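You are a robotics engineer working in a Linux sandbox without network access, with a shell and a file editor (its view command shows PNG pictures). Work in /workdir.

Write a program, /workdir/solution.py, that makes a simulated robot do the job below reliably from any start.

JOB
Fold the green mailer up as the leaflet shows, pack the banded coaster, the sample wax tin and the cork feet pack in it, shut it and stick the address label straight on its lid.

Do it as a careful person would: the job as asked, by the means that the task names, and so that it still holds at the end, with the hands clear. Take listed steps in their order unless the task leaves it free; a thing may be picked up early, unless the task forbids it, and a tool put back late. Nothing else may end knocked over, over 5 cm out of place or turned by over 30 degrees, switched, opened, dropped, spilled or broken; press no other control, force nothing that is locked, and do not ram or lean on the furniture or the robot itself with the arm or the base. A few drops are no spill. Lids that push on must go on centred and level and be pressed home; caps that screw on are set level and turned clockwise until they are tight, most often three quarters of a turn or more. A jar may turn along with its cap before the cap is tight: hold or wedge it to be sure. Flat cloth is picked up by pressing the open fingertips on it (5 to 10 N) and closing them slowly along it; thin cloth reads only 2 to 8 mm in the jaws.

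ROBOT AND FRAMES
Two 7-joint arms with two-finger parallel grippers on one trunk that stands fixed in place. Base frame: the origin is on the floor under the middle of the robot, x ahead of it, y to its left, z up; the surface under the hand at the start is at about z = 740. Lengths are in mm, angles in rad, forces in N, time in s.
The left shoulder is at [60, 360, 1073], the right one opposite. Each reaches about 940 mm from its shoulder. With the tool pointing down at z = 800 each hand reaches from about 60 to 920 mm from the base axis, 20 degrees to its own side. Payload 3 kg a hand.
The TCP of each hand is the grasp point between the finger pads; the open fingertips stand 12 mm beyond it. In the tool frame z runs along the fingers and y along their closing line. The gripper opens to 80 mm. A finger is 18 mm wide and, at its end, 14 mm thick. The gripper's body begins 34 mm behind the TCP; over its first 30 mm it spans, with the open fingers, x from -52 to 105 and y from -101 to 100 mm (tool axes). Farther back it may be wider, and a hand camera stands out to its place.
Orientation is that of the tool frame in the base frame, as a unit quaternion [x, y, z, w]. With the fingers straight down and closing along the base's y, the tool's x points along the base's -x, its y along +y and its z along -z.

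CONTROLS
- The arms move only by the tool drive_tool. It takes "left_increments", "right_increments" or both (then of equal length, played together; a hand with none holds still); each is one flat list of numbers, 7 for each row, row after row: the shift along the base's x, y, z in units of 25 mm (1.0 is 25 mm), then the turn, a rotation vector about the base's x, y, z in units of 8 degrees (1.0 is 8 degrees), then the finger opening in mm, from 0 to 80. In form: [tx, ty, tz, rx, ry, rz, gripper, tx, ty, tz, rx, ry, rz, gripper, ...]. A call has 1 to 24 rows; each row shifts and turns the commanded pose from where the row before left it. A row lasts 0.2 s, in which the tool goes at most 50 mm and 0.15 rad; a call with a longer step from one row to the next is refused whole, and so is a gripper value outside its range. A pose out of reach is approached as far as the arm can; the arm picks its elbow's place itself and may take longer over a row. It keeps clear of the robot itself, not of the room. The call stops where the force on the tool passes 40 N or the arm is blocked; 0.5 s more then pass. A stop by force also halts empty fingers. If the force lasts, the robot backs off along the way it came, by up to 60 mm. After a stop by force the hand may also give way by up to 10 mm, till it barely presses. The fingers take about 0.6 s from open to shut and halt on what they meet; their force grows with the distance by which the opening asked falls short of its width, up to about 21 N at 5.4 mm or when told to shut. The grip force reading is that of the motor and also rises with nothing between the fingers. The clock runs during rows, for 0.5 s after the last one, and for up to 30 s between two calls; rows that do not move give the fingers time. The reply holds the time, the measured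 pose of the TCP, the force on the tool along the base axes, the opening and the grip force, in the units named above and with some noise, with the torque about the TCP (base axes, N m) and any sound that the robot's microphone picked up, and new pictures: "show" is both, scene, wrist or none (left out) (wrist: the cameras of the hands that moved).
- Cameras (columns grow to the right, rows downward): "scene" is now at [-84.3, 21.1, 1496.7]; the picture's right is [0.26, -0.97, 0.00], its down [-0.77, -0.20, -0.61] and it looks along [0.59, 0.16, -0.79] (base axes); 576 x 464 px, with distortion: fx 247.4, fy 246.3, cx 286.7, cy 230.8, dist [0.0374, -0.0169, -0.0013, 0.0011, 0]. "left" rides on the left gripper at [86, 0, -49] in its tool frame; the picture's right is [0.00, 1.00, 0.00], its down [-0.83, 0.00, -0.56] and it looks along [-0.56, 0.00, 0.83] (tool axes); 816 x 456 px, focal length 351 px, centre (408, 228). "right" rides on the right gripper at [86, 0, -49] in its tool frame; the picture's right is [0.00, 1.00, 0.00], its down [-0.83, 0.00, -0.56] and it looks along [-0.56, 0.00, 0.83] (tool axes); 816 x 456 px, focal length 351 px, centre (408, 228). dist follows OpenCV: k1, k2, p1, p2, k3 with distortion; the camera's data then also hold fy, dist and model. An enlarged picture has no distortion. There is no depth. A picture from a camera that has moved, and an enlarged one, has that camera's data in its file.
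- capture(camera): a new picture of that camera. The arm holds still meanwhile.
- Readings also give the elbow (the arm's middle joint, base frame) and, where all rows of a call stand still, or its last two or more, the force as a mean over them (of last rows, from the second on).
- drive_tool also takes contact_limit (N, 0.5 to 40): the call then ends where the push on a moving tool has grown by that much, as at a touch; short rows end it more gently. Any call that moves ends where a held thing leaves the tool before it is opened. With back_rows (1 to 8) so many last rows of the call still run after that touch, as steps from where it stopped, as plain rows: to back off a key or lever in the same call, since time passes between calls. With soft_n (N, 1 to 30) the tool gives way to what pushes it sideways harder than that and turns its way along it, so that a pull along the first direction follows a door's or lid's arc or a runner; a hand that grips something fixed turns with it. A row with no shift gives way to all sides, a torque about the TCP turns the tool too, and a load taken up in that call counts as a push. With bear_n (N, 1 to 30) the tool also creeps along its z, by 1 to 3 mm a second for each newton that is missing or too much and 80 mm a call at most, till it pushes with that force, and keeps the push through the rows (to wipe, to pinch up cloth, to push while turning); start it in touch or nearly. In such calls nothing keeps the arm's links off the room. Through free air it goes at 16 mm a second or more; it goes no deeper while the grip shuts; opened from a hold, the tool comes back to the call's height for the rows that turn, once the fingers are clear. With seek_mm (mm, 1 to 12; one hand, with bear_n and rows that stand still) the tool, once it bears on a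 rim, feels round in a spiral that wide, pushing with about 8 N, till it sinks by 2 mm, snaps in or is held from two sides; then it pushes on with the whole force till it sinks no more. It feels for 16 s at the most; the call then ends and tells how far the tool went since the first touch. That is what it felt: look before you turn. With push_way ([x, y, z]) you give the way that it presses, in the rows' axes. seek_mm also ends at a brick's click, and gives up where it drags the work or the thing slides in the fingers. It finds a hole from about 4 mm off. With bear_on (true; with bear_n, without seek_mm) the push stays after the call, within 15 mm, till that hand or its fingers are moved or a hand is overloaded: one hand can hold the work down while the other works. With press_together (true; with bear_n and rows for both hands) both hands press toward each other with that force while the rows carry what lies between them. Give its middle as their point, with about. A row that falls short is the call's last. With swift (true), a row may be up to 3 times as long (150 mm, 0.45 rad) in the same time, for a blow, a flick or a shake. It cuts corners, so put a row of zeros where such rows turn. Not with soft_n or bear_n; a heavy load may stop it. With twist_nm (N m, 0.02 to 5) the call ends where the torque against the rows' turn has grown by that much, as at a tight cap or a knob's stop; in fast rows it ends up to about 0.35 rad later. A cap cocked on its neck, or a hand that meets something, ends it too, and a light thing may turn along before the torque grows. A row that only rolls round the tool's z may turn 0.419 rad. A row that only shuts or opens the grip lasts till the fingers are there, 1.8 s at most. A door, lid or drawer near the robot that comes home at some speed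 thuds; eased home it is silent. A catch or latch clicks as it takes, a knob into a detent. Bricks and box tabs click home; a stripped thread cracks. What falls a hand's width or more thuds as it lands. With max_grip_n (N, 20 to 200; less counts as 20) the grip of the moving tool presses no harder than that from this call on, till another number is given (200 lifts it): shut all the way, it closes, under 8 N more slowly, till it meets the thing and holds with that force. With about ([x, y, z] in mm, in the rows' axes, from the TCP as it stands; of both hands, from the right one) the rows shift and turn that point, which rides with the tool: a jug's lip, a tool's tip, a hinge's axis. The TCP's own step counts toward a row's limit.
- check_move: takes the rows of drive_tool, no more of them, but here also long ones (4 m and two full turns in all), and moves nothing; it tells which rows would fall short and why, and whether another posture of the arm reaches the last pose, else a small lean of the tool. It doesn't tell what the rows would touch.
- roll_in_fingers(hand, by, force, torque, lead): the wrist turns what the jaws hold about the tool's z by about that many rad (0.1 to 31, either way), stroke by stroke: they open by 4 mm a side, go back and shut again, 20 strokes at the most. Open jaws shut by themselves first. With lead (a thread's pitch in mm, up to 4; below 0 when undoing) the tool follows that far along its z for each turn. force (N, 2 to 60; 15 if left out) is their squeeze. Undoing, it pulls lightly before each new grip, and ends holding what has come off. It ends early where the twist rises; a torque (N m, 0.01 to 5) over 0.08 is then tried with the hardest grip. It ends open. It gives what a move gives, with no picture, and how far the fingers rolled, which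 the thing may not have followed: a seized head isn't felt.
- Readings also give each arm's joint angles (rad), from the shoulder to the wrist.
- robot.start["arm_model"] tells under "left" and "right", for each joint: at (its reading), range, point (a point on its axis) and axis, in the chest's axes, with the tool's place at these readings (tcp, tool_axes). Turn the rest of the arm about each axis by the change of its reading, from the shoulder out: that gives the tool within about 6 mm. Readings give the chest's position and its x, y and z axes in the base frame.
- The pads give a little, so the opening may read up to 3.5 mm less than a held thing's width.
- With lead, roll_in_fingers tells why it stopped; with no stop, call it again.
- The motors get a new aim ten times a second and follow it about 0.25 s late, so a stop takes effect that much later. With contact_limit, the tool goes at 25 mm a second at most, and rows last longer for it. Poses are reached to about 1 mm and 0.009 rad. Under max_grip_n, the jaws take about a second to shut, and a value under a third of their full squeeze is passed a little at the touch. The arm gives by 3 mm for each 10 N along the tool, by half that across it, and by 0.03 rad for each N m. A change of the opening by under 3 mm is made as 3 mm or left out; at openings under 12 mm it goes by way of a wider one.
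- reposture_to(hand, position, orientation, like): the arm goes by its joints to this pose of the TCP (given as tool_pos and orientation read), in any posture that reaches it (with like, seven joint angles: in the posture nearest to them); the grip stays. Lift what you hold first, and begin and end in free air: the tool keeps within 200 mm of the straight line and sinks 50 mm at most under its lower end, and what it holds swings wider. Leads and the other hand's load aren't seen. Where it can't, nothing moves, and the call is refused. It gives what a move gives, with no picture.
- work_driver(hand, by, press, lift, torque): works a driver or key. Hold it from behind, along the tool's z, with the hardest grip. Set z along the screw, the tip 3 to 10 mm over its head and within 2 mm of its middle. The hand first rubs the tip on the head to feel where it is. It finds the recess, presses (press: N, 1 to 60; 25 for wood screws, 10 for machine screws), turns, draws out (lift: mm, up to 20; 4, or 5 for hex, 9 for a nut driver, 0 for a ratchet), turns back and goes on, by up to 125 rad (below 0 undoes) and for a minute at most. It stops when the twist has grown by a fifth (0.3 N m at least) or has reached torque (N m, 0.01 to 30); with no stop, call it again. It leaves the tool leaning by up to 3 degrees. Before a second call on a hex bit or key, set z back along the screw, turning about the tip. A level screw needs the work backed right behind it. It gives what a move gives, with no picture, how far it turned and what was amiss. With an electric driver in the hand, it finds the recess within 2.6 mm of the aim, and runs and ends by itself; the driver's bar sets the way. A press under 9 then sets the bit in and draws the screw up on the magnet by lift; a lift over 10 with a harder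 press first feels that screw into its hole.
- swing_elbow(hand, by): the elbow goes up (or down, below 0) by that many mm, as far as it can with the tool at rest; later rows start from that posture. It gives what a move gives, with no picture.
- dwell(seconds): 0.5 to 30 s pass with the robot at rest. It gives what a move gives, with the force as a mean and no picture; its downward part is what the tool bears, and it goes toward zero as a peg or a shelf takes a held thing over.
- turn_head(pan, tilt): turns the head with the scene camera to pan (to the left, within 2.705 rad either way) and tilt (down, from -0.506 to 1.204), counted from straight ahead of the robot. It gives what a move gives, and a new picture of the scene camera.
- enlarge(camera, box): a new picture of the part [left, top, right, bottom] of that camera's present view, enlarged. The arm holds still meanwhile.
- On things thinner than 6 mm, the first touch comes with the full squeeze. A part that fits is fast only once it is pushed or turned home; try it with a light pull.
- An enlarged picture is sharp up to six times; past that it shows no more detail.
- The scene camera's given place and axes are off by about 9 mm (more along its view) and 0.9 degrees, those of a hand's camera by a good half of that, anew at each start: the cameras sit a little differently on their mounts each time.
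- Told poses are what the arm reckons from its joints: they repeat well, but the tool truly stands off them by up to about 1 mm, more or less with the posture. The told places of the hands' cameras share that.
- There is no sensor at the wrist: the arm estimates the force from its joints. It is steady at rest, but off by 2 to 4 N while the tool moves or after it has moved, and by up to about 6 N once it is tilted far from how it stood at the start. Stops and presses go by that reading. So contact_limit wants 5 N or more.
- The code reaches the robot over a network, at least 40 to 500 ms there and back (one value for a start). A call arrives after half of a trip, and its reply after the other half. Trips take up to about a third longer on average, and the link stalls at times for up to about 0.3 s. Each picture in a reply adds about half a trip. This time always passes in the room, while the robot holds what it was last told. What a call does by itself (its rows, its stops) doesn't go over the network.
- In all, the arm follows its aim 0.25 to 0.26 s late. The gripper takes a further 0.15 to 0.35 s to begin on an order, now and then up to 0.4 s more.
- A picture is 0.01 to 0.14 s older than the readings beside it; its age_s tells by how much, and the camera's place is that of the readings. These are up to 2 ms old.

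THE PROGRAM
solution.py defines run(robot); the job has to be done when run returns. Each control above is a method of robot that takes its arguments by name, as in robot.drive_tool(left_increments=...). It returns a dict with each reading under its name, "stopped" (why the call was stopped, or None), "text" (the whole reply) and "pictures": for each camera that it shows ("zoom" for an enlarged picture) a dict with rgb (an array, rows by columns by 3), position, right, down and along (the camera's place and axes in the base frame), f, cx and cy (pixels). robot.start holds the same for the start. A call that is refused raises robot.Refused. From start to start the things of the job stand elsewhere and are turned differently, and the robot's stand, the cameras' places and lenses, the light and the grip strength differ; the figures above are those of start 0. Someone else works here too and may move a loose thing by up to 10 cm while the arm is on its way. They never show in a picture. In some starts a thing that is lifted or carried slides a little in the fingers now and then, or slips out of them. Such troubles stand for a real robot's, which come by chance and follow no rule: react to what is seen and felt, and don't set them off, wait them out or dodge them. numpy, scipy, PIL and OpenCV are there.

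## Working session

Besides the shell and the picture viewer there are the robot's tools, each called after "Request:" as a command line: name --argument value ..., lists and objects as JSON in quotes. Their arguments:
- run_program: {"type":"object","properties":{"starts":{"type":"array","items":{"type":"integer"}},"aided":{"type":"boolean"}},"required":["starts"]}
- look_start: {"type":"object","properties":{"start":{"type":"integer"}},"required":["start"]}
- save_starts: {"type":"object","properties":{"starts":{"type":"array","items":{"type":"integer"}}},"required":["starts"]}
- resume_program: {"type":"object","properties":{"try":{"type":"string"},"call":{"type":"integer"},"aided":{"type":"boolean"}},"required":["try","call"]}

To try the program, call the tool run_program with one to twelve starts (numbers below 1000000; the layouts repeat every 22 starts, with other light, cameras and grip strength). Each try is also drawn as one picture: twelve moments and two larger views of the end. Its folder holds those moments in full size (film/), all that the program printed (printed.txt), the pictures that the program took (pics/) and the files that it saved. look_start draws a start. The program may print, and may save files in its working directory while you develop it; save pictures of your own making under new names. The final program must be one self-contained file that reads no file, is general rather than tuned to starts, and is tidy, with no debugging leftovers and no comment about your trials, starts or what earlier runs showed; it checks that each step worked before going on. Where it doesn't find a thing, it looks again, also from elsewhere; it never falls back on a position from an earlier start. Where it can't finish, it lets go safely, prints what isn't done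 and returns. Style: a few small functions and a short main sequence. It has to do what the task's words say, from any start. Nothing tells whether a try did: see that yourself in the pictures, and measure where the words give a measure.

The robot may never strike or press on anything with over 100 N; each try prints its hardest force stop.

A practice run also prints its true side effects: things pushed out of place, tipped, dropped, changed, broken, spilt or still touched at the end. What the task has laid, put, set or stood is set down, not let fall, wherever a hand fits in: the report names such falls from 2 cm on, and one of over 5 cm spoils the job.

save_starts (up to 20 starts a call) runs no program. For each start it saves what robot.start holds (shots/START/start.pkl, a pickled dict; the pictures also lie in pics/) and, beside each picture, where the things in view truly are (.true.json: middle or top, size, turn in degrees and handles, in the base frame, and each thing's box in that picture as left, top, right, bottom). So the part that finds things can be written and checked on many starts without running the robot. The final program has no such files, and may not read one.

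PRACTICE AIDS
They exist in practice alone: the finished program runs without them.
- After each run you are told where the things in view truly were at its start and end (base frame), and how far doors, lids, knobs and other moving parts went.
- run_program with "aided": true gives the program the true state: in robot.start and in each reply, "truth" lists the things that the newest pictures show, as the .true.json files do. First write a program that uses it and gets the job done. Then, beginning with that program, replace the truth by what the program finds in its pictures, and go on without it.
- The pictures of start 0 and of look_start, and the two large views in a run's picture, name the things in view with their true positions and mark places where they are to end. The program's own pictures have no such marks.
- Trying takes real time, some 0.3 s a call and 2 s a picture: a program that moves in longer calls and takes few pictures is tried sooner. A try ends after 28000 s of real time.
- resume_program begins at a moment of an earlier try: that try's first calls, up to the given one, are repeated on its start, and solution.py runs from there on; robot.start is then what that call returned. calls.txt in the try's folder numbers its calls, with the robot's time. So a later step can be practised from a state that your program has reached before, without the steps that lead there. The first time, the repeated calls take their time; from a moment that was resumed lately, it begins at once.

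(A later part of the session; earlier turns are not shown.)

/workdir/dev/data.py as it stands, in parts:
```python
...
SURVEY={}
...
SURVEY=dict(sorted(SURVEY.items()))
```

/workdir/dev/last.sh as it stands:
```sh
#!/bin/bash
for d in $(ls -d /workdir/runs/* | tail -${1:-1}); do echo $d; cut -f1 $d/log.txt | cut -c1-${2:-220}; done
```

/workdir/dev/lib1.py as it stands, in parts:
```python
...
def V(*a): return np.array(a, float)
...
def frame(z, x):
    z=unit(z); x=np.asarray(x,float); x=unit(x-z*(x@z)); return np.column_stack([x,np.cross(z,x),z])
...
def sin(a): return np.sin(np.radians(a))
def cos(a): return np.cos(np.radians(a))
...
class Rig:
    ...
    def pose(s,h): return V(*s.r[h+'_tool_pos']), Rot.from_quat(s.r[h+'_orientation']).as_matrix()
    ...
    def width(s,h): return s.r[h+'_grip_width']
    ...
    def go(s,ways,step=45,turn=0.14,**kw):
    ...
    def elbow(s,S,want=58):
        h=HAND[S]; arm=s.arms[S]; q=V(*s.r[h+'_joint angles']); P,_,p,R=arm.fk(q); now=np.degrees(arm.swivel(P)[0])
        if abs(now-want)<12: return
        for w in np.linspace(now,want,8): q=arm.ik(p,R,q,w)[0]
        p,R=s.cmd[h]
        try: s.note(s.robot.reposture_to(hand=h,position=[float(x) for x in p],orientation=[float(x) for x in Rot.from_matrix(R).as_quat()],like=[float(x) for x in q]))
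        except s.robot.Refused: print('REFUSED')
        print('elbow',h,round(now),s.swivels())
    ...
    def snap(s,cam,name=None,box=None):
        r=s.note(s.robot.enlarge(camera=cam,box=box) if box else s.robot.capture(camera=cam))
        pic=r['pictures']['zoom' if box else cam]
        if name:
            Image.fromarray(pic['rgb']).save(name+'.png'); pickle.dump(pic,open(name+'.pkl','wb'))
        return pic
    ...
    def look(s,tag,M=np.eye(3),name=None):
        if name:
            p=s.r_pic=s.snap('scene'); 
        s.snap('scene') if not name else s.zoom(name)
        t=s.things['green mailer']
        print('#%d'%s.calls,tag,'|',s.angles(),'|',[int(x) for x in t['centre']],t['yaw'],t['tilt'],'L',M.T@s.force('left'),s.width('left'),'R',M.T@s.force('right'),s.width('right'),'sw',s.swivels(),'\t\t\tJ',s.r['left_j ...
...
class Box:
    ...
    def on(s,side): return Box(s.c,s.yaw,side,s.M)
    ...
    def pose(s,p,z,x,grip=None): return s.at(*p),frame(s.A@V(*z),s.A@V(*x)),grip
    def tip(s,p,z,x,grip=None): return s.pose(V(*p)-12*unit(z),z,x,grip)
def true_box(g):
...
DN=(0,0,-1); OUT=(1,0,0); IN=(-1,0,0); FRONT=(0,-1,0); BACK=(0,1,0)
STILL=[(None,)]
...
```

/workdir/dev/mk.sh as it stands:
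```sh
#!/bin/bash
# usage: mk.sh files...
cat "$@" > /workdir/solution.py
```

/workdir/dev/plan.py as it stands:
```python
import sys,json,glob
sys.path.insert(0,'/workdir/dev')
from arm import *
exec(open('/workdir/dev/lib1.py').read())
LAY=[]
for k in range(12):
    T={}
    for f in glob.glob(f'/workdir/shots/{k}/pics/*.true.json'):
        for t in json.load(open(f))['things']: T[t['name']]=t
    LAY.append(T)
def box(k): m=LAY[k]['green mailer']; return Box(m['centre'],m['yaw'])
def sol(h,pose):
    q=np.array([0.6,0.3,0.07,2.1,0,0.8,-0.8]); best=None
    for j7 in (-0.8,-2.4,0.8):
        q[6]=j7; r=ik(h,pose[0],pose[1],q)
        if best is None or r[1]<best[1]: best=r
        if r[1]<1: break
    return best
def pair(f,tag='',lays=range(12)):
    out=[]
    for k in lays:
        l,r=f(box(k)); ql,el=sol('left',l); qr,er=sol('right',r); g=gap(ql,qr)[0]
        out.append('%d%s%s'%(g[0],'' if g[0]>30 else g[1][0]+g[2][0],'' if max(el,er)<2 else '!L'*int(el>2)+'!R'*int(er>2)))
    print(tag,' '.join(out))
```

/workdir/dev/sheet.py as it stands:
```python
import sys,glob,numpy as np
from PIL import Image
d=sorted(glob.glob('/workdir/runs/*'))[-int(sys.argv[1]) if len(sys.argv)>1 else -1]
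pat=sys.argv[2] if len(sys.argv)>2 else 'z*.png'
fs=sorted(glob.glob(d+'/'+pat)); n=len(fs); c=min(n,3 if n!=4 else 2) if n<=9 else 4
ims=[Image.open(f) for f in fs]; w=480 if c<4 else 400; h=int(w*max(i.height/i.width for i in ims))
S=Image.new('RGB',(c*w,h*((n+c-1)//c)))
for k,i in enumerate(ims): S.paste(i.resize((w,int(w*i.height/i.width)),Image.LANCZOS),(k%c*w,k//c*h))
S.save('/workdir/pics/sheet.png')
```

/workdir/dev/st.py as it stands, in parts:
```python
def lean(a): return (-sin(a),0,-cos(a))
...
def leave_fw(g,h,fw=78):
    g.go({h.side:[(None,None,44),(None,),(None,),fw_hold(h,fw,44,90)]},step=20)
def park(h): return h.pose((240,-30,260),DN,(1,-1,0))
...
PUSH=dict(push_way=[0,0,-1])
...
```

View /workdir/pics/sheet.png

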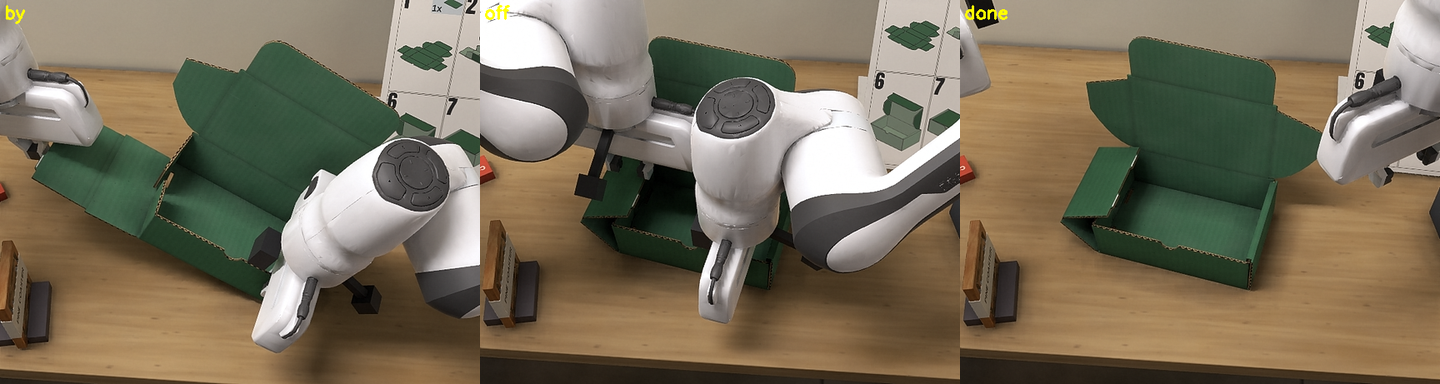

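```bash
cd /workdir; tail -22 runs/083_start1/calls.txt | cut -c1-150
cat > dev/m1.py <<'E'
def main(g):
    b=true_box(g); M=b.M
    def st(tag,name=None): g.look(tag,M,name)
    S=-1; h=b.on(S); o=b.on(-S); g.grip['left']=20
    P=lambda w,z,a=0: h.tip((104.7-max(w,9.5)/2,0,z),lean(a),FRONT,w)
    st('s')
    g.go({S:[P(14,29,-3),P(7.5,29,2),P(7.5,29,8)]+STILL*2},step=5,turn=0.04); st('w7')
    for k in range(3):
        if g.width('left')<10: break
        g.go({S:[P(7.5,29,-6),P(7.5,29,8)]},turn=0.06); st('rock')
    g.go({S:[P(7.5,29,0)]},turn=0.06); st('level')
    g.go({S:STILL*14},bear_n=29,**PUSH); st('f')
    g.go({S:[(None,None,14)]+STILL*10},bear_n=29,**PUSH); st('f14')
    g.go({S:[(None,None,26),(None,),h.tip((99,0,110),DN,FRONT,26)]},step=15); st('off','off')
    leave_fw(g,o,87); g.go({1:[park(o)],-1:[park(h)]}); st('done','done')
E
dev/mk.sh dev/lib1.py dev/st.py dev/m1.py
```

```text
230 292.5 s capture
231 294.1 s drive_tool
232 294.1 s capture
233 295.2 s drive_tool
234 295.3 s capture
235 296.7 s drive_tool
236 296.8 s capture
237 299.4 s drive_tool
238 299.5 s capture
239 301.4 s drive_tool
240 301.4 s capture
241 304.9 s drive_tool
242 305.0 s capture
243 307.8 s drive_tool
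244 307.9 s capture
245 310.4 s drive_tool
246 310.4 s capture
247 310.6 s enlarge
248 313.4 s drive_tool
249 315.1 s drive_tool
250 315.3 s capture
251 315.4 s enlarge
```

Request:
resume_program --try "083_start1" --call 237 --aided true

```text
start 1: the program ran to its end; ended at 326 s after 23 calls; force stops 0; side effects: none; picture: runs/084_start1/film.png
truly, at the start (base frame, mm): green mailer middle [410.0, 85.0, 741.0], turned -99.0 degrees; banded coaster middle [322.0, 318.0, 791.0], turned -90.0 degrees; green mailer inside top [414.0, 84.0, 743.0], turned -99.0 degrees; sample wax tin middle [341.0, 425.0, 748.0], turned -175.0 degrees; cork feet pack middle [503.0, 432.0, 748.0], turned 126.0 degrees; address label middle [426.0, -325.0, 815.0], turned -77.0 degrees; green mailer left inner wall middle [443.0, 292.0, 741.0], turned to 0.0 degrees (shut 90.0, open 0.0); green mailer left wall top middle [437.0, 257.0, 741.0], turned to 0.0 degrees (shut 90.0, open 0.0); coaster stand middle [322.0, 318.0, 748.0], turned -80.0 degrees; green mailer tuck flap middle [693.0, 40.0, 741.0], turned to -0.0 degrees (shut 90.0, open 0.0); green mailer right lid wing middle [584.0, -61.0, 741.0], turned to 0.0 degrees (shut 90.0, open 0.0); green mailer left outer wall middle [432.0, 220.0, 741.0], turned to 0.0 degrees (shut 90.0, open 0.0); green mailer lid middle [601.0, 55.0, 741.0], turned to -0.0 degrees (shut 90.0, open 0.0); green mailer left front ear middle [335.0, 227.0, 741.0], turned to -0.0 degrees (shut 90.0, open 0.0); green mailer left back ear middle [525.0, 197.0, 741.0], turned to 0.0 degrees (shut 90.0, open 0.0); mailer leaflet middle [650.0, -335.0, 873.0], turned -94.0 degrees
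truly, at the end (base frame, mm): green mailer middle [437.0, 82.0, 741.0], turned -102.0 degrees; banded coaster middle [322.0, 318.0, 791.0], turned -90.0 degrees; green mailer inside top [441.0, 81.0, 743.0], turned -102.0 degrees; sample wax tin middle [341.0, 425.0, 748.0], turned -175.0 degrees; cork feet pack middle [503.0, 432.0, 748.0], turned 126.0 degrees; address label middle [426.0, -325.0, 815.0], turned -77.0 degrees; green mailer right lid wing middle [478.0, -46.0, 872.0], turned to -1.3 degrees (shut 90.0, open 0.0); green mailer left lid wing middle [527.0, 183.0, 872.0], turned to -0.9 degrees (shut 90.0, open 0.0); green mailer right wall top middle [416.0, -16.0, 809.0], turned to 89.9 degrees (shut 90.0, open 0.0); green mailer left wall top middle [458.0, 180.0, 808.0], turned to 91.2 degrees (shut 90.0, open 0.0); green mailer tuck flap middle [503.0, 68.0, 963.0], turned to 0.6 degrees (shut 90.0, open 0.0); green mailer right outer wall middle [415.0, -19.0, 775.0], turned to 89.6 degrees (shut 90.0, open 0.0); green mailer right front ear middle [381.0, -8.0, 774.0], turned to 89.6 degrees (shut 90.0, open 0.0); green mailer left outer wall middle [458.0, 183.0, 775.0], turned to 89.6 degrees (shut 90.0, open 0.0); green mailer left front ear middle [423.0, 188.0, 774.0], turned to 89.6 degrees (shut 90.0, open 0.0); green mailer right inner wall middle [417.0, -12.0, 776.0], turned to 89.5 degrees (shut 90.0, open 0.0)
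truly, parts that move: green mailer left inner wall turns from 90 (shut) to 0 (open) degrees: 0 at the start, 0 to 109 on the way, 88.2 at the end; green mailer left wall top turns from 90 (shut) to 0 (open) degrees: 0 at the start, 0 to 98.4 on the way, 91.2 at the end; green mailer tuck flap turns from 90 (shut) to 0 (open) degrees: -0 at the start, -0 to 0.7 on the way, 0.6 at the end; green mailer right lid wing turns from 90 (shut) to 0 (open) degrees: 0 at the start, -1.3 to 0 on the way, -1.3 at the end; green mailer left outer wall turns from 90 (shut) to 0 (open) degrees: 0 at the start, 0 to 90.4 on the way, 89.6 at the end; green mailer lid turns from 90 (shut) to 0 (open) degrees: -0 at the start, -0.7 to -0 on the way, -0.5 at the end; green mailer left front ear turns from 90 (shut) to 0 (open) degrees: -0 at the start, -0 to 90 on the way, 89.6 at the end; green mailer left back ear turns from 90 (shut) to 0 (open) degrees: 0 at the start, 0 to 90 on the way, 89.6 at the end
```

```bash
cd /workdir; dev/last.sh 1 200; python3 dev/sheet.py
```

```text
/workdir/runs/084_start1
#2 s | BW=88 FW=87 LBE=90 LFE=90 LIW=63 LOW=90 LWT=98 RFE=90 RIW=89 ROW=90 RWT=90 | [437, 83, 741] -102.0 0 L [1.6 1.7 2.1] 22.4 R [-0.5 -0.1  0.8] 2.6 sw [40, 49] 
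#4 w7 | BW=88 FW=87 LBE=90 LFE=90 LIW=109 LOW=90 LWT=71 RFE=90 RIW=89 ROW=90 RWT=90 | [437, 84, 742] -102.0 0 L [2.2 0.8 8.7] 10.7 R [-2.7 -0.9  2.9] 2.6 sw [42, 49] 
NOTE 5 ['heard: click, click']
#6 rock | BW=88 FW=88 LBE=90 LFE=90 LIW=100 LOW=90 LWT=80 RFE=90 RIW=89 ROW=90 RWT=90 | [436, 84, 742] -102.0 0 L [2.9 0.7 3.5] 10.9 R [-1.6  2.1  2. ] 2.6 sw [43, 49] 
#8 rock | BW=89 FW=88 LBE=90 LFE=90 LIW=100 LOW=90 LWT=80 RFE=90 RIW=89 ROW=90 RWT=90 | [437, 84, 742] -102.0 0 L [ 4.2 -1.1  0.5] 10.9 R [-4.9  0.6  3. ] 2.6 sw [43, 49] 
#10 rock | BW=89 FW=88 LBE=90 LFE=90 LIW=100 LOW=90 LWT=80 RFE=90 RIW=89 ROW=90 RWT=90 | [437, 84, 743] -102.0 1 L [ 4.2 -0.2  0. ] 10.9 R [-3.8  1.3  2.5] 2.6 sw [42, 49] 
#12 level | BW=89 FW=88 LBE=90 LFE=90 LIW=100 LOW=90 LWT=80 RFE=90 RIW=89 ROW=90 RWT=90 | [437, 83, 742] -102.0 1 L [ 3.2 -0.  -0.4] 9.4 R [-3.8 -1.3  1.6] 2.6 sw [39, 49] 
#14 f | BW=89 FW=88 LBE=90 LFE=90 LIW=92 LOW=90 LWT=89 RFE=90 RIW=89 ROW=90 RWT=90 | [437, 83, 742] -102.0 0 L [-0.9 -2.7 29.2] 9.4 R [-3.3 -0.7  2.7] 2.6 sw [39, 49] 
#16 f14 | BW=89 FW=88 LBE=90 LFE=90 LIW=88 LOW=90 LWT=91 RFE=90 RIW=89 ROW=90 RWT=90 | [437, 83, 741] -102.0 0 L [ 0.3 -2.6 29.5] 14.4 R [-3.1 -0.7  2.3] 2.6 sw [40, 49] 
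SHORT left [  0.1   0.3 -15.1] 0 [ 2.1 -0.7 -1.8  2.5 -1.1  0.8  1. ]
#19 off | BW=90 FW=88 LBE=90 LIW=88 LLW=-1 LOW=90 LWT=91 RFE=90 RIW=90 ROW=90 RWT=90 | [437, 82, 743] -102.0 1 L [-0.6 -0.  -0.6] 26.4 R [ 0.1 -0.9  2.7] 2.6 sw [38, 49] 
#23 done | FW=89 LFE=90 LLW=-1 LOW=90 LWT=91 RFE=90 RIW=90 RLW=-1 ROW=90 RWT=90 | [437, 82, 741] -102.0 0 L [ 0.8 -1.  -1. ] 26.4 R [0.4 0.6 0.5] 44.2 sw [58, 53] 
```

```bash
cd /workdir; tail -5 runs/084_start1/calls.txt; ls pics | head -80; ls runs/084_start1 runs/084_start1/film; cat dev/data.py; ls shots shots/1 2>/dev/null | head -30
```

```text
256 321.2 s enlarge
257 323.9 s drive_tool
258 325.7 s drive_tool
259 325.8 s capture
260 325.9 s enlarge
a.png
lay.png
leaf.png
m_scene.png
oth.png
rect.png
sheet.png
runs/084_start1:
calls.txt
film
film.png
log.txt
pics
printed.txt
solution.py
z01.png
z02.png

runs/084_start1/film:
00_257s.png
01_272s.png
02_300s.png
03_300s.png
04_302s.png
05_305s.png
06_311s.png
07_312s.png
08_315s.png
09_318s.png
10_326s.png
11_326s.png
import pickle,glob,numpy as np,cv2
SURVEY={}
for f in glob.glob('/workdir/runs/06[56]_start*/survey.pkl'):
    SURVEY[int(f.split('start')[1].split('/')[0])%22]=pickle.load(open(f,'rb'))
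SURVEY=dict(sorted(SURVEY.items()))
shots:
0
1
10
11
2
3
4
5
6
7
8
9

shots/1:
pics
start.pkl
```

View /workdir/runs/084_start1/film.png

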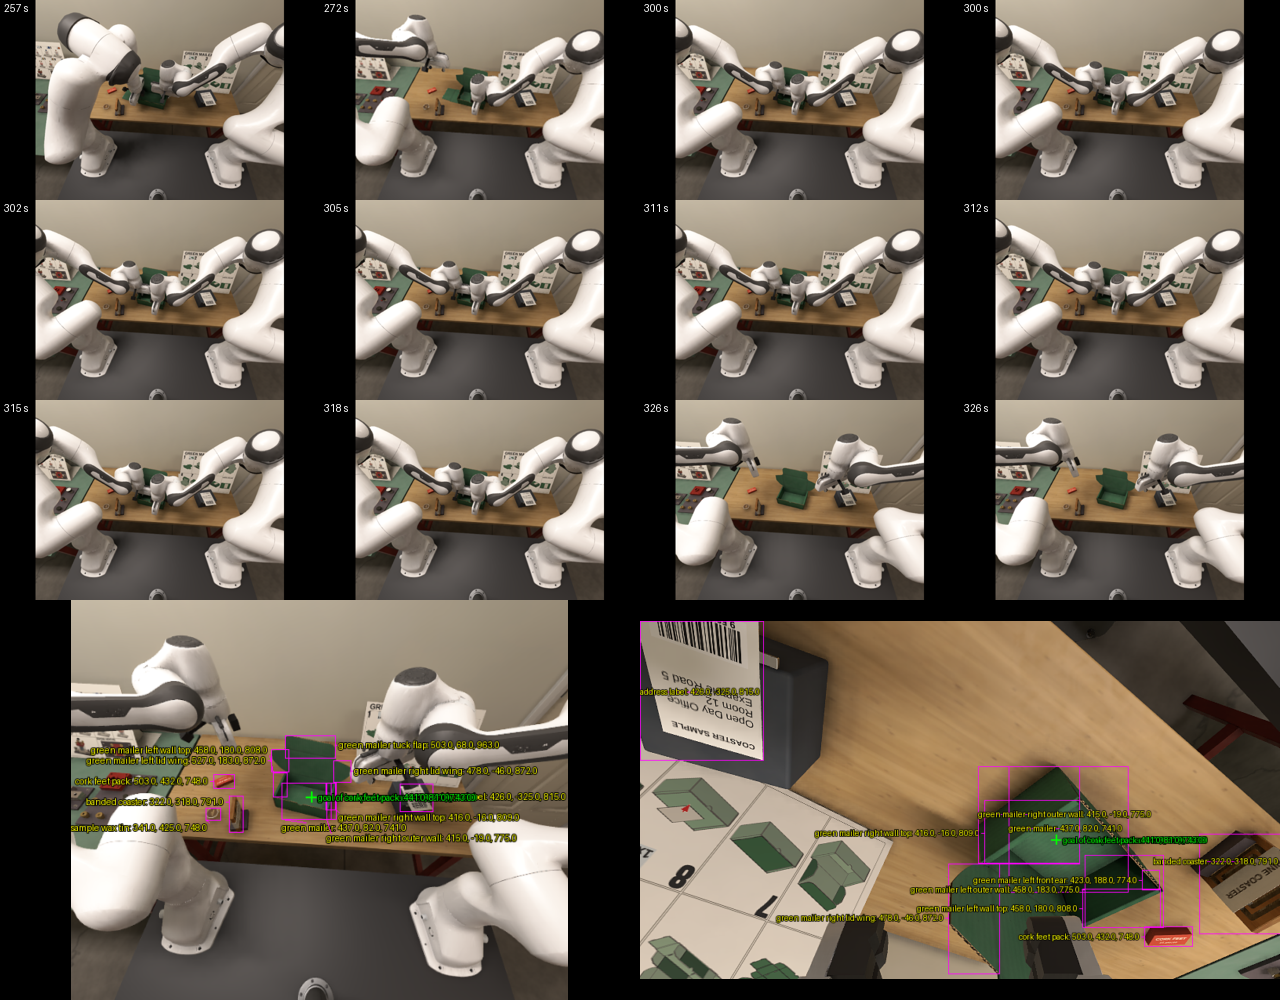

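View /workdir/pics/leaf.png

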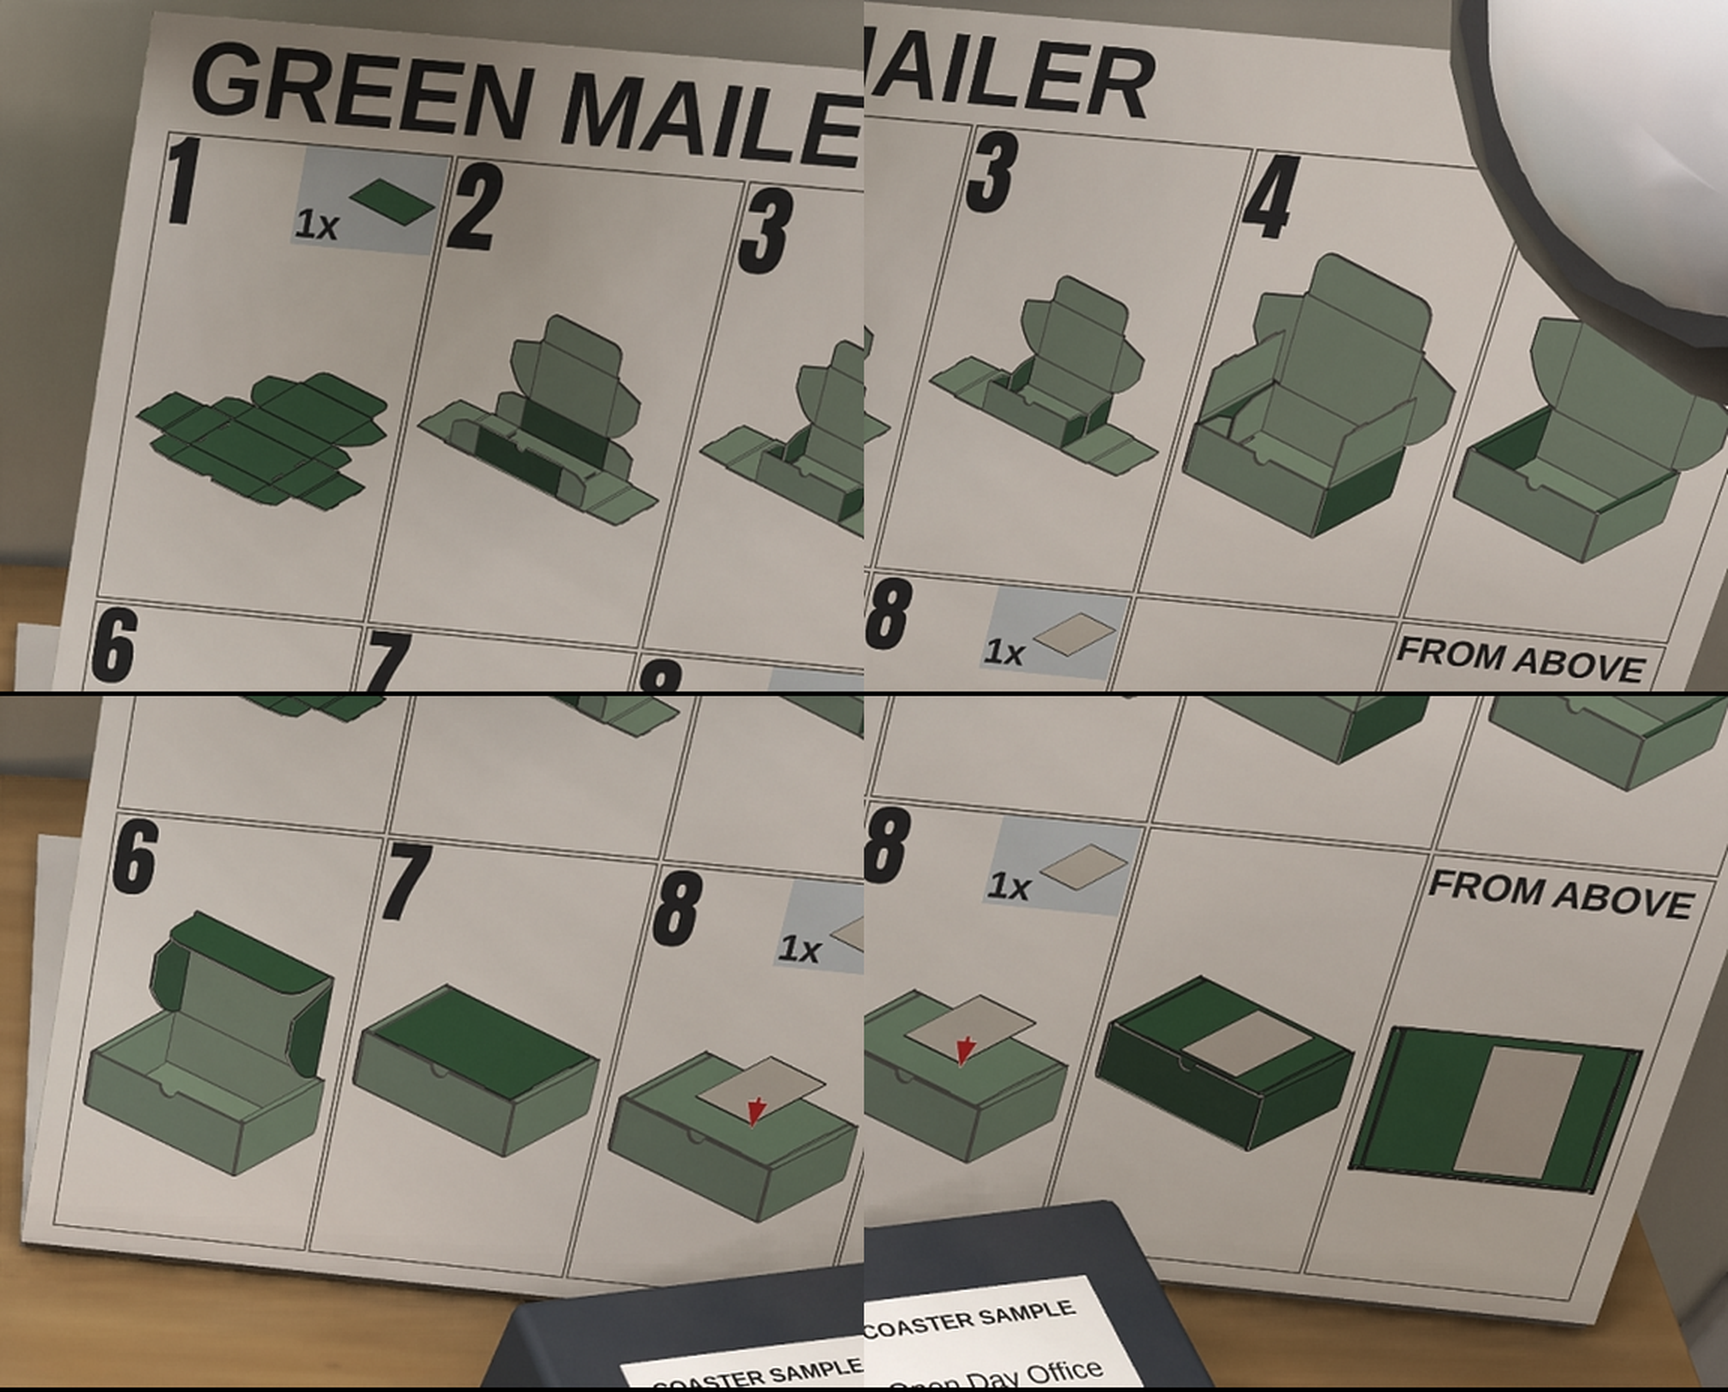

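View /workdir/pics/oth.png

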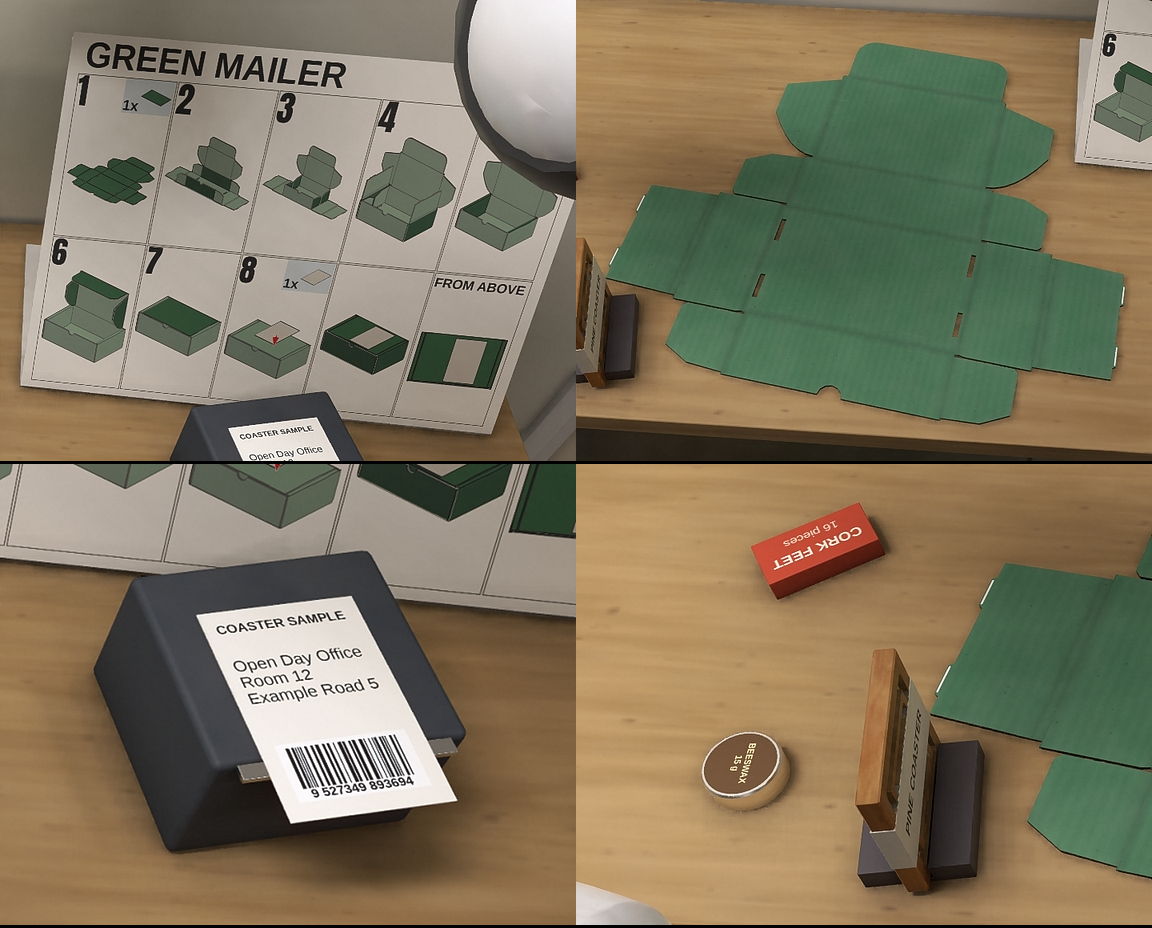

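```bash
cd /workdir; python3 - <<'E'
import sys; sys.path.insert(0,'dev')
from data import SURVEY
for k,s in SURVEY.items():
    T=s['things']
    if k==1:
        for n in T:
            if any(w in n for w in ('coaster','tin','cork','label','feeder','inside','lid','tuck')): print(n,{a:b for a,b in T[n].items() if a not in('box','name')})
    print(k,[(n[:12],[int(x) for x in T[n]['centre']],T[n].get('yaw'),T[n].get('tilt')) for n in T if any(w in n for w in ('coaster','tin','cork','label'))])
E
cat dev/geo.py | head -80
```

```text
0 [('banded coast', [320, 432, 791], -54.0, 90), ('sample wax t', [639, 539, 748], -21.0, 0), ('cork feet pa', [426, 489, 748], -139.0, 0), ('address labe', [408, -210, 815], -100.0, 0), ('coaster stan', [320, 432, 748], -54.0, 0), ('label feeder', [434, -215, 777], -100.0, 0)]
banded coaster {'centre': [322.0, 318.0, 791.0], 'size': [95.0, 95.0, 12.0], 'yaw': -90.0, 'tilt': 90, 'foot_top_z': [744.0, 839.0], 't': 39}
inside {'top': [414.0, 84.0, 743.0], 'size': [162.0, 101.0], 'yaw': -99.0, 't': 39}
sample wax tin {'centre': [341.0, 425.0, 748.0], 'size': [44.0, 44.0, 16.0], 'yaw': -175.0, 'tilt': 0, 'foot_top_z': [740.0, 756.0], 't': 39}
cork feet pack {'centre': [503.0, 432.0, 748.0], 'size': [70.0, 36.0, 16.0], 'yaw': 126.0, 'tilt': 0, 'foot_top_z': [740.0, 756.0], 't': 39}
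address label {'centre': [426.0, -325.0, 815.0], 'size': [76.0, 114.0, 0.0], 'yaw': -77.0, 'tilt': 0, 'foot_top_z': [814.0, 816.0], 't': 39}
lid {'centre': [601.0, 55.0, 741.0], 'moves': 'turns', 'axis': [-0.16, -0.99, 0.0], 'pivot': [540.0, 64.0, 741.0], 'now': -0.0, 'shut_open': [90.0, 0.0], 't': 30}
right lid wing {'centre': [584.0, -61.0, 741.0], 'handles': [[593.0, -88.0, 741.0]], 'moves': 'turns', 'axis': [-0.99, 0.16, 0.0], 'pivot': [585.0, -36.0, 741.0], 'now': 0.0, 'shut_open': [90.0, 0.0], 't': 24}
label feeder {'centre': [451.0, -319.0, 777.0], 'size': [120.0, 118.0, 75.0], 'yaw': -77.0, 'tilt': 0, 'foot_top_z': [740.0, 815.0], 't': 24}
coaster stand {'centre': [322.0, 318.0, 748.0], 'size': [60.0, 80.0, 16.0], 'yaw': -80.0, 'tilt': 0, 'foot_top_z': [740.0, 756.0], 't': 38}
left lid wing {'centre': [620.0, 170.0, 741.0], 'handles': [[637.0, 193.0, 741.0]], 'moves': 'turns', 'axis': [0.99, -0.16, 0.0], 'pivot': [614.0, 146.0, 741.0], 'now': 0.0, 'shut_open': [90.0, 0.0], 't': 38}
1 [('banded coast', [322, 318, 791], -90.0, 90), ('sample wax t', [341, 425, 748], -175.0, 0), ('cork feet pa', [503, 432, 748], 126.0, 0), ('address labe', [426, -325, 815], -77.0, 0), ('label feeder', [451, -319, 777], -77.0, 0), ('coaster stan', [322, 318, 748], -80.0, 0)]
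2 [('banded coast', [525, 348, 791], -90.0, 90), ('sample wax t', [662, 256, 748], -100.0, 0), ('cork feet pa', [572, 501, 748], 42.0, 0), ('address labe', [445, -299, 815], -97.0, 0), ('coaster stan', [525, 348, 748], -113.0, 0), ('label feeder', [471, -302, 777], -97.0, 0)]
3 [('banded coast', [434, 243, 791], -90.0, 90), ('sample wax t', [462, 342, 748], -66.0, 0), ('cork feet pa', [631, 312, 748], -113.0, 0), ('address labe', [555, -417, 815], -112.0, 0), ('label feeder', [579, -427, 777], -112.0, 0), ('coaster stan', [434, 243, 748], -110.0, 0)]
4 [('banded coast', [392, 388, 791], -90.0, 90), ('sample wax t', [553, 413, 748], 11.0, 0), ('cork feet pa', [515, 297, 748], 0.0, 0), ('address labe', [443, -343, 815], -120.0, 0), ('coaster stan', [392, 388, 748], -64.0, 0), ('label feeder', [466, -357, 777], -120.0, 0)]
5 [('banded coast', [553, 321, 791], -90.0, 90), ('sample wax t', [553, 146, 748], 117.0, 0), ('cork feet pa', [635, 195, 748], -90.0, 0), ('address labe', [499, -471, 815], -102.0, 0), ('coaster stan', [553, 321, 748], -91.0, 0), ('label feeder', [525, -476, 777], -102.0, 0)]
6 [('banded coast', [440, 392, 791], 0.0, 90), ('sample wax t', [311, 281, 748], 62.0, 0), ('cork feet pa', [729, 258, 748], -16.0, 0), ('address labe', [445, -345, 815], -95.0, 0), ('coaster stan', [440, 392, 748], -77.0, 0), ('label feeder', [471, -348, 777], -95.0, 0)]
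7 [('banded coast', [512, 380, 791], -90.0, 90), ('sample wax t', [748, 360, 748], -171.0, 0), ('cork feet pa', [472, 540, 748], 27.0, 0), ('address labe', [499, -302, 815], -59.0, 0), ('coaster stan', [512, 380, 748], -91.0, 0), ('label feeder', [522, -289, 777], -59.0, 0)]
8 [('banded coast', [477, 285, 791], 0.0, 90), ('sample wax t', [613, 237, 748], -112.0, 0), ('cork feet pa', [812, 240, 748], 109.0, 0), ('address labe', [443, -394, 815], -124.0, 0), ('coaster stan', [477, 285, 748], -102.0, 0), ('label feeder', [464, -408, 777], -124.0, 0)]
9 [('banded coast', [400, 398, 791], -90.0, 90), ('sample wax t', [706, 224, 748], 0.0, 0), ('cork feet pa', [719, 389, 748], 110.0, 0), ('address labe', [516, -325, 815], -77.0, 0), ('coaster stan', [400, 398, 748], -97.0, 0), ('label feeder', [541, -319, 777], -77.0, 0)]
10 [('banded coast', [490, 275, 791], -90.0, 90), ('sample wax t', [720, 340, 748], 175.0, 0), ('cork feet pa', [725, 265, 748], -153.0, 0), ('address labe', [527, -386, 815], -78.0, 0), ('coaster stan', [490, 275, 748], -84.0, 0), ('label feeder', [552, -380, 777], -78.0, 0)]
11 [('banded coast', [560, 291, 791], -90.0, 90), ('sample wax t', [700, 229, 748], 117.0, 0), ('cork feet pa', [837, 168, 748], -4.0, 0), ('address labe', [531, -405, 815], -114.0, 0), ('coaster stan', [560, 291, 748], -66.0, 0), ('label feeder', [555, -416, 777], -114.0, 0)]
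exec(open('/workdir/dev/plan.py').read())
def fill(poly,step=5):
    P=np.array(poly,float); pts=[]
    for a,b in zip(P,np.roll(P,-1,0)):
        n=int(np.linalg.norm(b-a)/3)+1; pts+=[a+(b-a)*k/n for k in range(n)]
    c=P.astype(np.float32)
    pts+=[(x,y) for x in np.arange(P[:,0].min(),P[:,0].max(),step) for y in np.arange(P[:,1].min(),P[:,1].max(),step) if cv2.pointPolygonTest(c,(x,y),False)>0]
    return np.c_[np.array(pts),np.full(len(pts),1.45)]
def rect(u0,u1,v0,v1): return [(u0,v0),(u1,v0),(u1,v1),(u0,v1)]
# name: parent, pivot, axis, outline
PAN={'base':(None,None,None,rect(-103,103,-63.8,63.8)),
 'FW':('base',(0,-63.8),(-1,0),rect(-100.5,100.5,-130.2,-63.8)),'BW':('base',(0,63.8),(1,0),rect(-100.5,100.5,63.8,131.7)),
 'L':('BW',(0,131.7),(1,0),rect(-92.3,92.3,131.7,256.1)),'T':('L',(0,256.1),(1,0),[(-87.5,256),(87.5,256),(87.5,298),(80,312),(66,317.5),(-66,317.5),(-80,312),(-87.5,298)])}
for s,k in ((1,'R'),(-1,'L')):
    m=lambda P:[(s*u,v) for u,v in P]; ear=[(99.8,67.5),(157,67.5),(159.8,70.5),(159.8,113),(135,126),(99.8,128.5)]
    PAN[k+'FE']=('FW',(s*99.8,0),(0,-s),m([(u,-v) for u,v in ear])); PAN[k+'BE']=('BW',(s*99.8,0),(0,-s),m(ear))
    PAN[k+'OW']=('base',(s*103.2,0),(0,-s),m(rect(103.2,170.2,-65.5,65.5))); PAN[k+'WT']=(k+'OW',(s*170.2,0),(0,-s),m(rect(170.2,177.2,-61.5,61.5)))
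    PAN[k+'IW']=(k+'WT',(s*177.2,0),(0,-s),m([(177.2,-61.5),(243.5,-58.5),(243.5,58.5),(177.2,61.5)]))
    PAN[k+'W']=('L',(s*92.2,0),(0,-s),m([(92.2,134),(105,137),(120,146),(135,163),(150,188),(150,229),(92.2,250)]))
PTS={k:fill(p[3]) for k,p in PAN.items()}
def xf(k,A):
    par,piv,ax,_=PAN[k]
    if par is None: return np.eye(3),np.zeros(3)
    R,t=xf(par,A); Q=rot((*ax,0),A.get(k,0)); p=V(*piv,1.45); return R@Q,t+R@(p-Q@p)
def card(A): return {k:PTS[k]@xf(k,A)[0].T+xf(k,A)[1] for k in PAN}
def parts(w):
    B={'f+':(-9,9,w/2,w/2+14,-10,12),'f-':(-9,9,-w/2-14,-w/2,-10,12),'F+':(-10,10,w/2,w/2+24,-36,-10),'F-':(-10,10,-w/2-24,-w/2,-36,-10),
       'body':(-23,23,-101,101,-60,-35),'Body':(-31,31,-101,101,-103,-60),'block':(-53,-30,-17,17,-86,-47),'cam':(30,110,-15,15,-88,-49)}
    return B
def sdf(P,pose):
    L=(P-pose[0])@pose[1]; out={}
    for k,b in parts(pose[2] or 0).items():
        b=np.array(b,float); d=np.maximum(b[::2]-L,L-b[1::2]); out[k]=np.linalg.norm(np.maximum(d,0),axis=1)+np.minimum(d.max(1),0)
    d=np.c_[np.hypot(L[:,0],L[:,1])-44,np.maximum(L[:,2]+103,-270-L[:,2])]; out['l7']=np.linalg.norm(np.maximum(d,0),axis=1)+np.minimum(d.max(1),0)
    return out
def near(A,pose,lim=8,skip=()):
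    """pose in the box frame"""
    out=[]
    for k,P in card(A).items():
        if k in skip: continue
        d=min((v.min()-1.45,n) for n,v in sdf(P,pose).items())
        if d[0]<lim: out.append('%s/%s %.0f'%(k,d[1],d[0]))
    return out
def corners(pose):
    return np.array([pose[0]+pose[1]@V(x,y,z) for b in parts(pose[2] or 0).values() for x in b[:2] for y in b[2:4] for z in b[4:]])
O=Box((0,0),0); O.c=V(0,0,0)
def solid(t,tent=False):
    a,b,c=t['size']; R=rot(UP,t['yaw']); z0,z1=t['foot_top_z']
    g=np.array([(x,y,z) for x in np.linspace(-a/2,a/2,int(a/10)+2) for y in np.linspace(-b/2,b/2,int(b/10)+2) for z in np.linspace(0,z1-z0,int((z1-z0)/10)+2)])
    if tent: g=g[abs(abs(g[:,1])-(b/2)*(1-g[:,2]/c))<6]
    return g@R.T+V(*t['centre'][:2],z0)
def clutter(k):
    T=LAY[k]; C={}
    if 'mailer leaflet' not in T:
        c=box(k).at(*{0:(257,-10),2:(172,150),3:(257,120),4:(232,180),5:(177,110),6:(157,190),7:(212,60),9:(210,185),10:(192,105),11:(227,210)}[k],0)+V(96,-210,0)
        T['mailer leaflet']=dict(centre=c,size=[420,193,265],yaw=-90,foot_top_z=[740,1005])
    C['leaf']=solid(T['mailer leaflet'],True)
    if 'coaster stand' in T: s=T['coaster stand']; C['coas']=np.r_[solid(s),solid(dict(s,size=[16,96,99],foot_top_z=[740,839]))]
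    for n in ('sample wax tin','cork feet pack'):
        if n in T: C[n[:4]]=solid(T[n])
    for n,t in T.items():
        if 'feeder' in n: C['feed']=solid(t)
    if 'address label' in T: C['label']=solid(dict(T['address label'],size=[110,140,75],foot_top_z=[740,816]))
    return C
CL=[clutter(k) for k in range(12)]
def room(h,f,tag=''):
    """f(box)->pose; least distance of the hand and wrist to the clutter, per layout"""
    out=[]
    for k in range(12):
        pose=f(box(k)); q,e=sol(h,pose); K=caps(h,q); best=(999,'')
        for n,P in CL[k].items():
            best=min(best,(min(v.min() for v in sdf(P,pose).values()),n))
            for c in ('fore','bulge','wrist','l6'):
                a,b,r=K[c]; s=np.clip((P-a)@(b-a)/((b-a)@(b-a)),0,1)[:,None]; best=min(best,(np.linalg.norm(P-a-s*(b-a),axis=1).min()-r,n+c[0].upper()))
        out.append('%d%s%s'%(best[0],best[1] if best[0]<25 else '','!'*int(e>2)))
    print(tag,' '.join(out))
def ori(a,b,psi):
    z=-unit(V(np.tan(np.radians(a)),np.tan(np.radians(b)),1)); return z,V(cos(psi),-sin(psi),0)   # psi 0: camera outward, 90: toward the robot
def shifted(b,du,dv): return Box(b.at(du,dv,0),b.yaw)
```

```bash
cd /workdir; cat > dev/pk.py <<'E'
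def down(p,yaw,grip,a=0):
    """tool down, closing along yaw (whichever way puts the camera toward the robot)"""
    y=V(cos(yaw),sin(yaw),0); y*=np.sign(y[1]+0.3*y[0]); z=V(0,0,-1)*cos(a)-y*sin(a)
    return np.asarray(p,float),frame(z,np.cross(y,z)),grip
def raised(pose,dz,grip=None): return pose[0]+V(0,0,dz),pose[1],pose[2] if grip is None else grip
def pack_coaster(g,b,st):
    t=g.things['coaster stand']; P=down(V(*t['centre'][:2],824),t['yaw'],50)
    g.go({-1:[raised(P,130)]}); g.elbow(-1); g.go({-1:[P]},step=25); g.go({-1:[(None,None,0)]}); st('grip')
    g.go({-1:[raised(P,25,0)]},step=10); g.go({-1:[raised(P,120,0)]},step=25)
    foot=V(70,0,2.9)
    def held(th,up=0): e=V(-cos(th),0,sin(th)); n=V(sin(th),0,cos(th)); return b.pose(foot+80*e+6*n+V(0,0,up),-e,FRONT,0)
    g.go({-1:[held(80,120)]},step=30); g.elbow(-1); g.go({-1:[held(66,40),held(60,8)]},step=15); g.go({-1:[held(60,0)]},step=4); st('foot','foot')
    def prop(th,a,c=12,w=80):
        z=V(sin(a),0,-cos(a)); y=V(cos(a),0,sin(a)); return b.tip(foot+95*V(-cos(th),0,sin(th))+c*z+w/2*y,z,FRONT,w)
    g.go({-1:[(None,None,w) for w in (18,26,34,42,50,58,66,74,80)]}); st('open','open')
    g.go({-1:[prop(36,24,16),prop(28,16,14),prop(20,12)]},step=4); st('20','20')
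    g.go({-1:[prop(12,10,10),prop(7,10,3)]},step=3); st('7','7')
    p=prop(7,10,3); g.go({-1:[(p[0]+b.A@V(-4,0,3),p[1]),raised(p,150)]},step=20); st('laid','laid')
def pack_flat(g,b,st,name,yaw,w,spot,a):
    t=g.things[name]; P=down(V(*t['centre'][:2],755),yaw,w+26)
    g.go({-1:[raised(P,190)]}); g.elbow(-1); g.go({-1:[P]},step=25); g.go({-1:[(None,None,0)]}); st('grip')
    g.go({-1:[raised(P,170,0)]},step=25)
    z=V(-sin(a),0,-cos(a)); Q=b.pose(V(*spot)+V(0,0,w/2*sin(abs(a))+2)-15*z,z,FRONT,0)
    g.go({-1:[raised(Q,150)]},step=30); g.elbow(-1); g.go({-1:[raised(Q,20)]},step=20); g.go({-1:[Q]},step=8); st('set')
    g.go({-1:[(None,None,w+10),(None,),raised(Q,150,w+10)]},step=20); st('laid',name[:4])
E
cat > dev/m2.py <<'E'
def main(g):
    b=true_box(g); M=b.M
    def st(tag,name=None): g.look(tag,M,name); print('     ',[(k[:4],(M.T@(V(*v['centre'])-b.c)).round().tolist(),v['tilt']) for k,v in g.things.items() if k in('banded coaster','sample wax tin','cork feet pack') and v['t']>=g.n-1])
    g.go({-1:[raised(g.cmd['left']+(50,),60)]}); g.snap('left'); g.snap('scene')
    print(g.things.keys())
    pack_coaster(g,b,st)
    pack_flat(g,b,st,'sample wax tin',90,44,(25,0,15),8)
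    pack_flat(g,b,st,'cork feet pack',g.things['cork feet pack']['yaw']+90,36,(-52,0,2.9),-18)
    g.go({-1:[park(b.on(-1))]}); st('done','done')
E
dev/mk.sh dev/lib1.py dev/st.py dev/pk.py dev/m2.py
```

```text
(no output)
```

Request:
resume_program --try "084_start1" --call 258 --aided true

```text
start 1: the program crashed; ended at 327 s after 4 calls; force stops 0; side effects: none; picture: runs/085_start1/film.png
truly, at the start (base frame, mm): green mailer middle [410.0, 85.0, 741.0], turned -99.0 degrees; banded coaster middle [322.0, 318.0, 791.0], turned -90.0 degrees; green mailer inside top [414.0, 84.0, 743.0], turned -99.0 degrees; sample wax tin middle [341.0, 425.0, 748.0], turned -175.0 degrees; cork feet pack middle [503.0, 432.0, 748.0], turned 126.0 degrees; address label middle [426.0, -325.0, 815.0], turned -77.0 degrees; green mailer left inner wall middle [443.0, 292.0, 741.0], turned to 0.0 degrees (shut 90.0, open 0.0); green mailer left wall top middle [437.0, 257.0, 741.0], turned to 0.0 degrees (shut 90.0, open 0.0); coaster stand middle [322.0, 318.0, 748.0], turned -80.0 degrees; green mailer tuck flap middle [693.0, 40.0, 741.0], turned to -0.0 degrees (shut 90.0, open 0.0); green mailer right lid wing middle [584.0, -61.0, 741.0], turned to 0.0 degrees (shut 90.0, open 0.0); green mailer left outer wall middle [432.0, 220.0, 741.0], turned to 0.0 degrees (shut 90.0, open 0.0); green mailer lid middle [601.0, 55.0, 741.0], turned to -0.0 degrees (shut 90.0, open 0.0); green mailer left front ear middle [335.0, 227.0, 741.0], turned to -0.0 degrees (shut 90.0, open 0.0); green mailer left back ear middle [525.0, 197.0, 741.0], turned to 0.0 degrees (shut 90.0, open 0.0); mailer leaflet middle [650.0, -335.0, 873.0], turned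 -94.0 degrees
truly, at the end (base frame, mm): green mailer middle [437.0, 82.0, 741.0], turned -102.0 degrees; banded coaster middle [322.0, 318.0, 791.0], turned -90.0 degrees; green mailer inside top [441.0, 81.0, 743.0], turned -102.0 degrees; sample wax tin middle [341.0, 425.0, 748.0], turned -175.0 degrees; cork feet pack middle [503.0, 432.0, 748.0], turned 126.0 degrees; address label middle [426.0, -325.0, 815.0], turned -77.0 degrees; green mailer right lid wing middle [478.0, -46.0, 872.0], turned to -1.3 degrees (shut 90.0, open 0.0); green mailer right wall top middle [416.0, -16.0, 809.0], turned to 89.9 degrees (shut 90.0, open 0.0); green mailer left lid wing middle [527.0, 183.0, 872.0], turned to -0.9 degrees (shut 90.0, open 0.0); green mailer tuck flap middle [503.0, 68.0, 963.0], turned to 0.6 degrees (shut 90.0, open 0.0); green mailer right outer wall middle [415.0, -19.0, 775.0], turned to 89.6 degrees (shut 90.0, open 0.0); green mailer right front ear middle [381.0, -8.0, 774.0], turned to 89.6 degrees (shut 90.0, open 0.0); green mailer right inner wall middle [417.0, -12.0, 776.0], turned to 89.5 degrees (shut 90.0, open 0.0); green mailer right back ear middle [451.0, -23.0, 774.0], turned to 89.6 degrees (shut 90.0, open 0.0); green mailer lid middle [502.0, 68.0, 871.0], turned to -0.5 degrees (shut 90.0, open 0.0); green mailer left wall top middle [458.0, 180.0, 808.0], turned to 91.2 degrees (shut 90.0, open 0.0)
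truly, parts that move: green mailer left inner wall turns from 90 (shut) to 0 (open) degrees: 0 at the start, 0 to 109 on the way, 88.2 at the end; green mailer left wall top turns from 90 (shut) to 0 (open) degrees: 0 at the start, 0 to 98.3 on the way, 91.2 at the end; green mailer tuck flap turns from 90 (shut) to 0 (open) degrees: -0 at the start, -0 to 0.6 on the way, 0.6 at the end; green mailer right lid wing turns from 90 (shut) to 0 (open) degrees: 0 at the start, -1.3 to 0 on the way, -1.3 at the end; green mailer left outer wall turns from 90 (shut) to 0 (open) degrees: 0 at the start, 0 to 90.1 on the way, 89.6 at the end; green mailer lid turns from 90 (shut) to 0 (open) degrees: -0 at the start, -0.5 to -0 on the way, -0.5 at the end; green mailer left front ear turns from 90 (shut) to 0 (open) degrees: -0 at the start, -0 to 89.7 on the way, 89.6 at the end; green mailer left back ear turns from 90 (shut) to 0 (open) degrees: 0 at the start, 0 to 0 on the way, 0 at the end
Traceback (most recent call last):
  File "solution.py", line 18, in run
    try: main(g)
         ~~~~^^^
  File "solution.py", line 332, in main
    pack_coaster(g,b,st)
    ~~~~~~~~~~~~^^^^^^^^
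  File "solution.py", line 308, in pack_coaster
    t=g.things['coaster stand']; P=down(V(*t['centre'][:2],824),t['yaw'],50)
      ~~~~~~~~^^^^^^^^^^^^^^^^^
KeyError: 'coaster stand'
```

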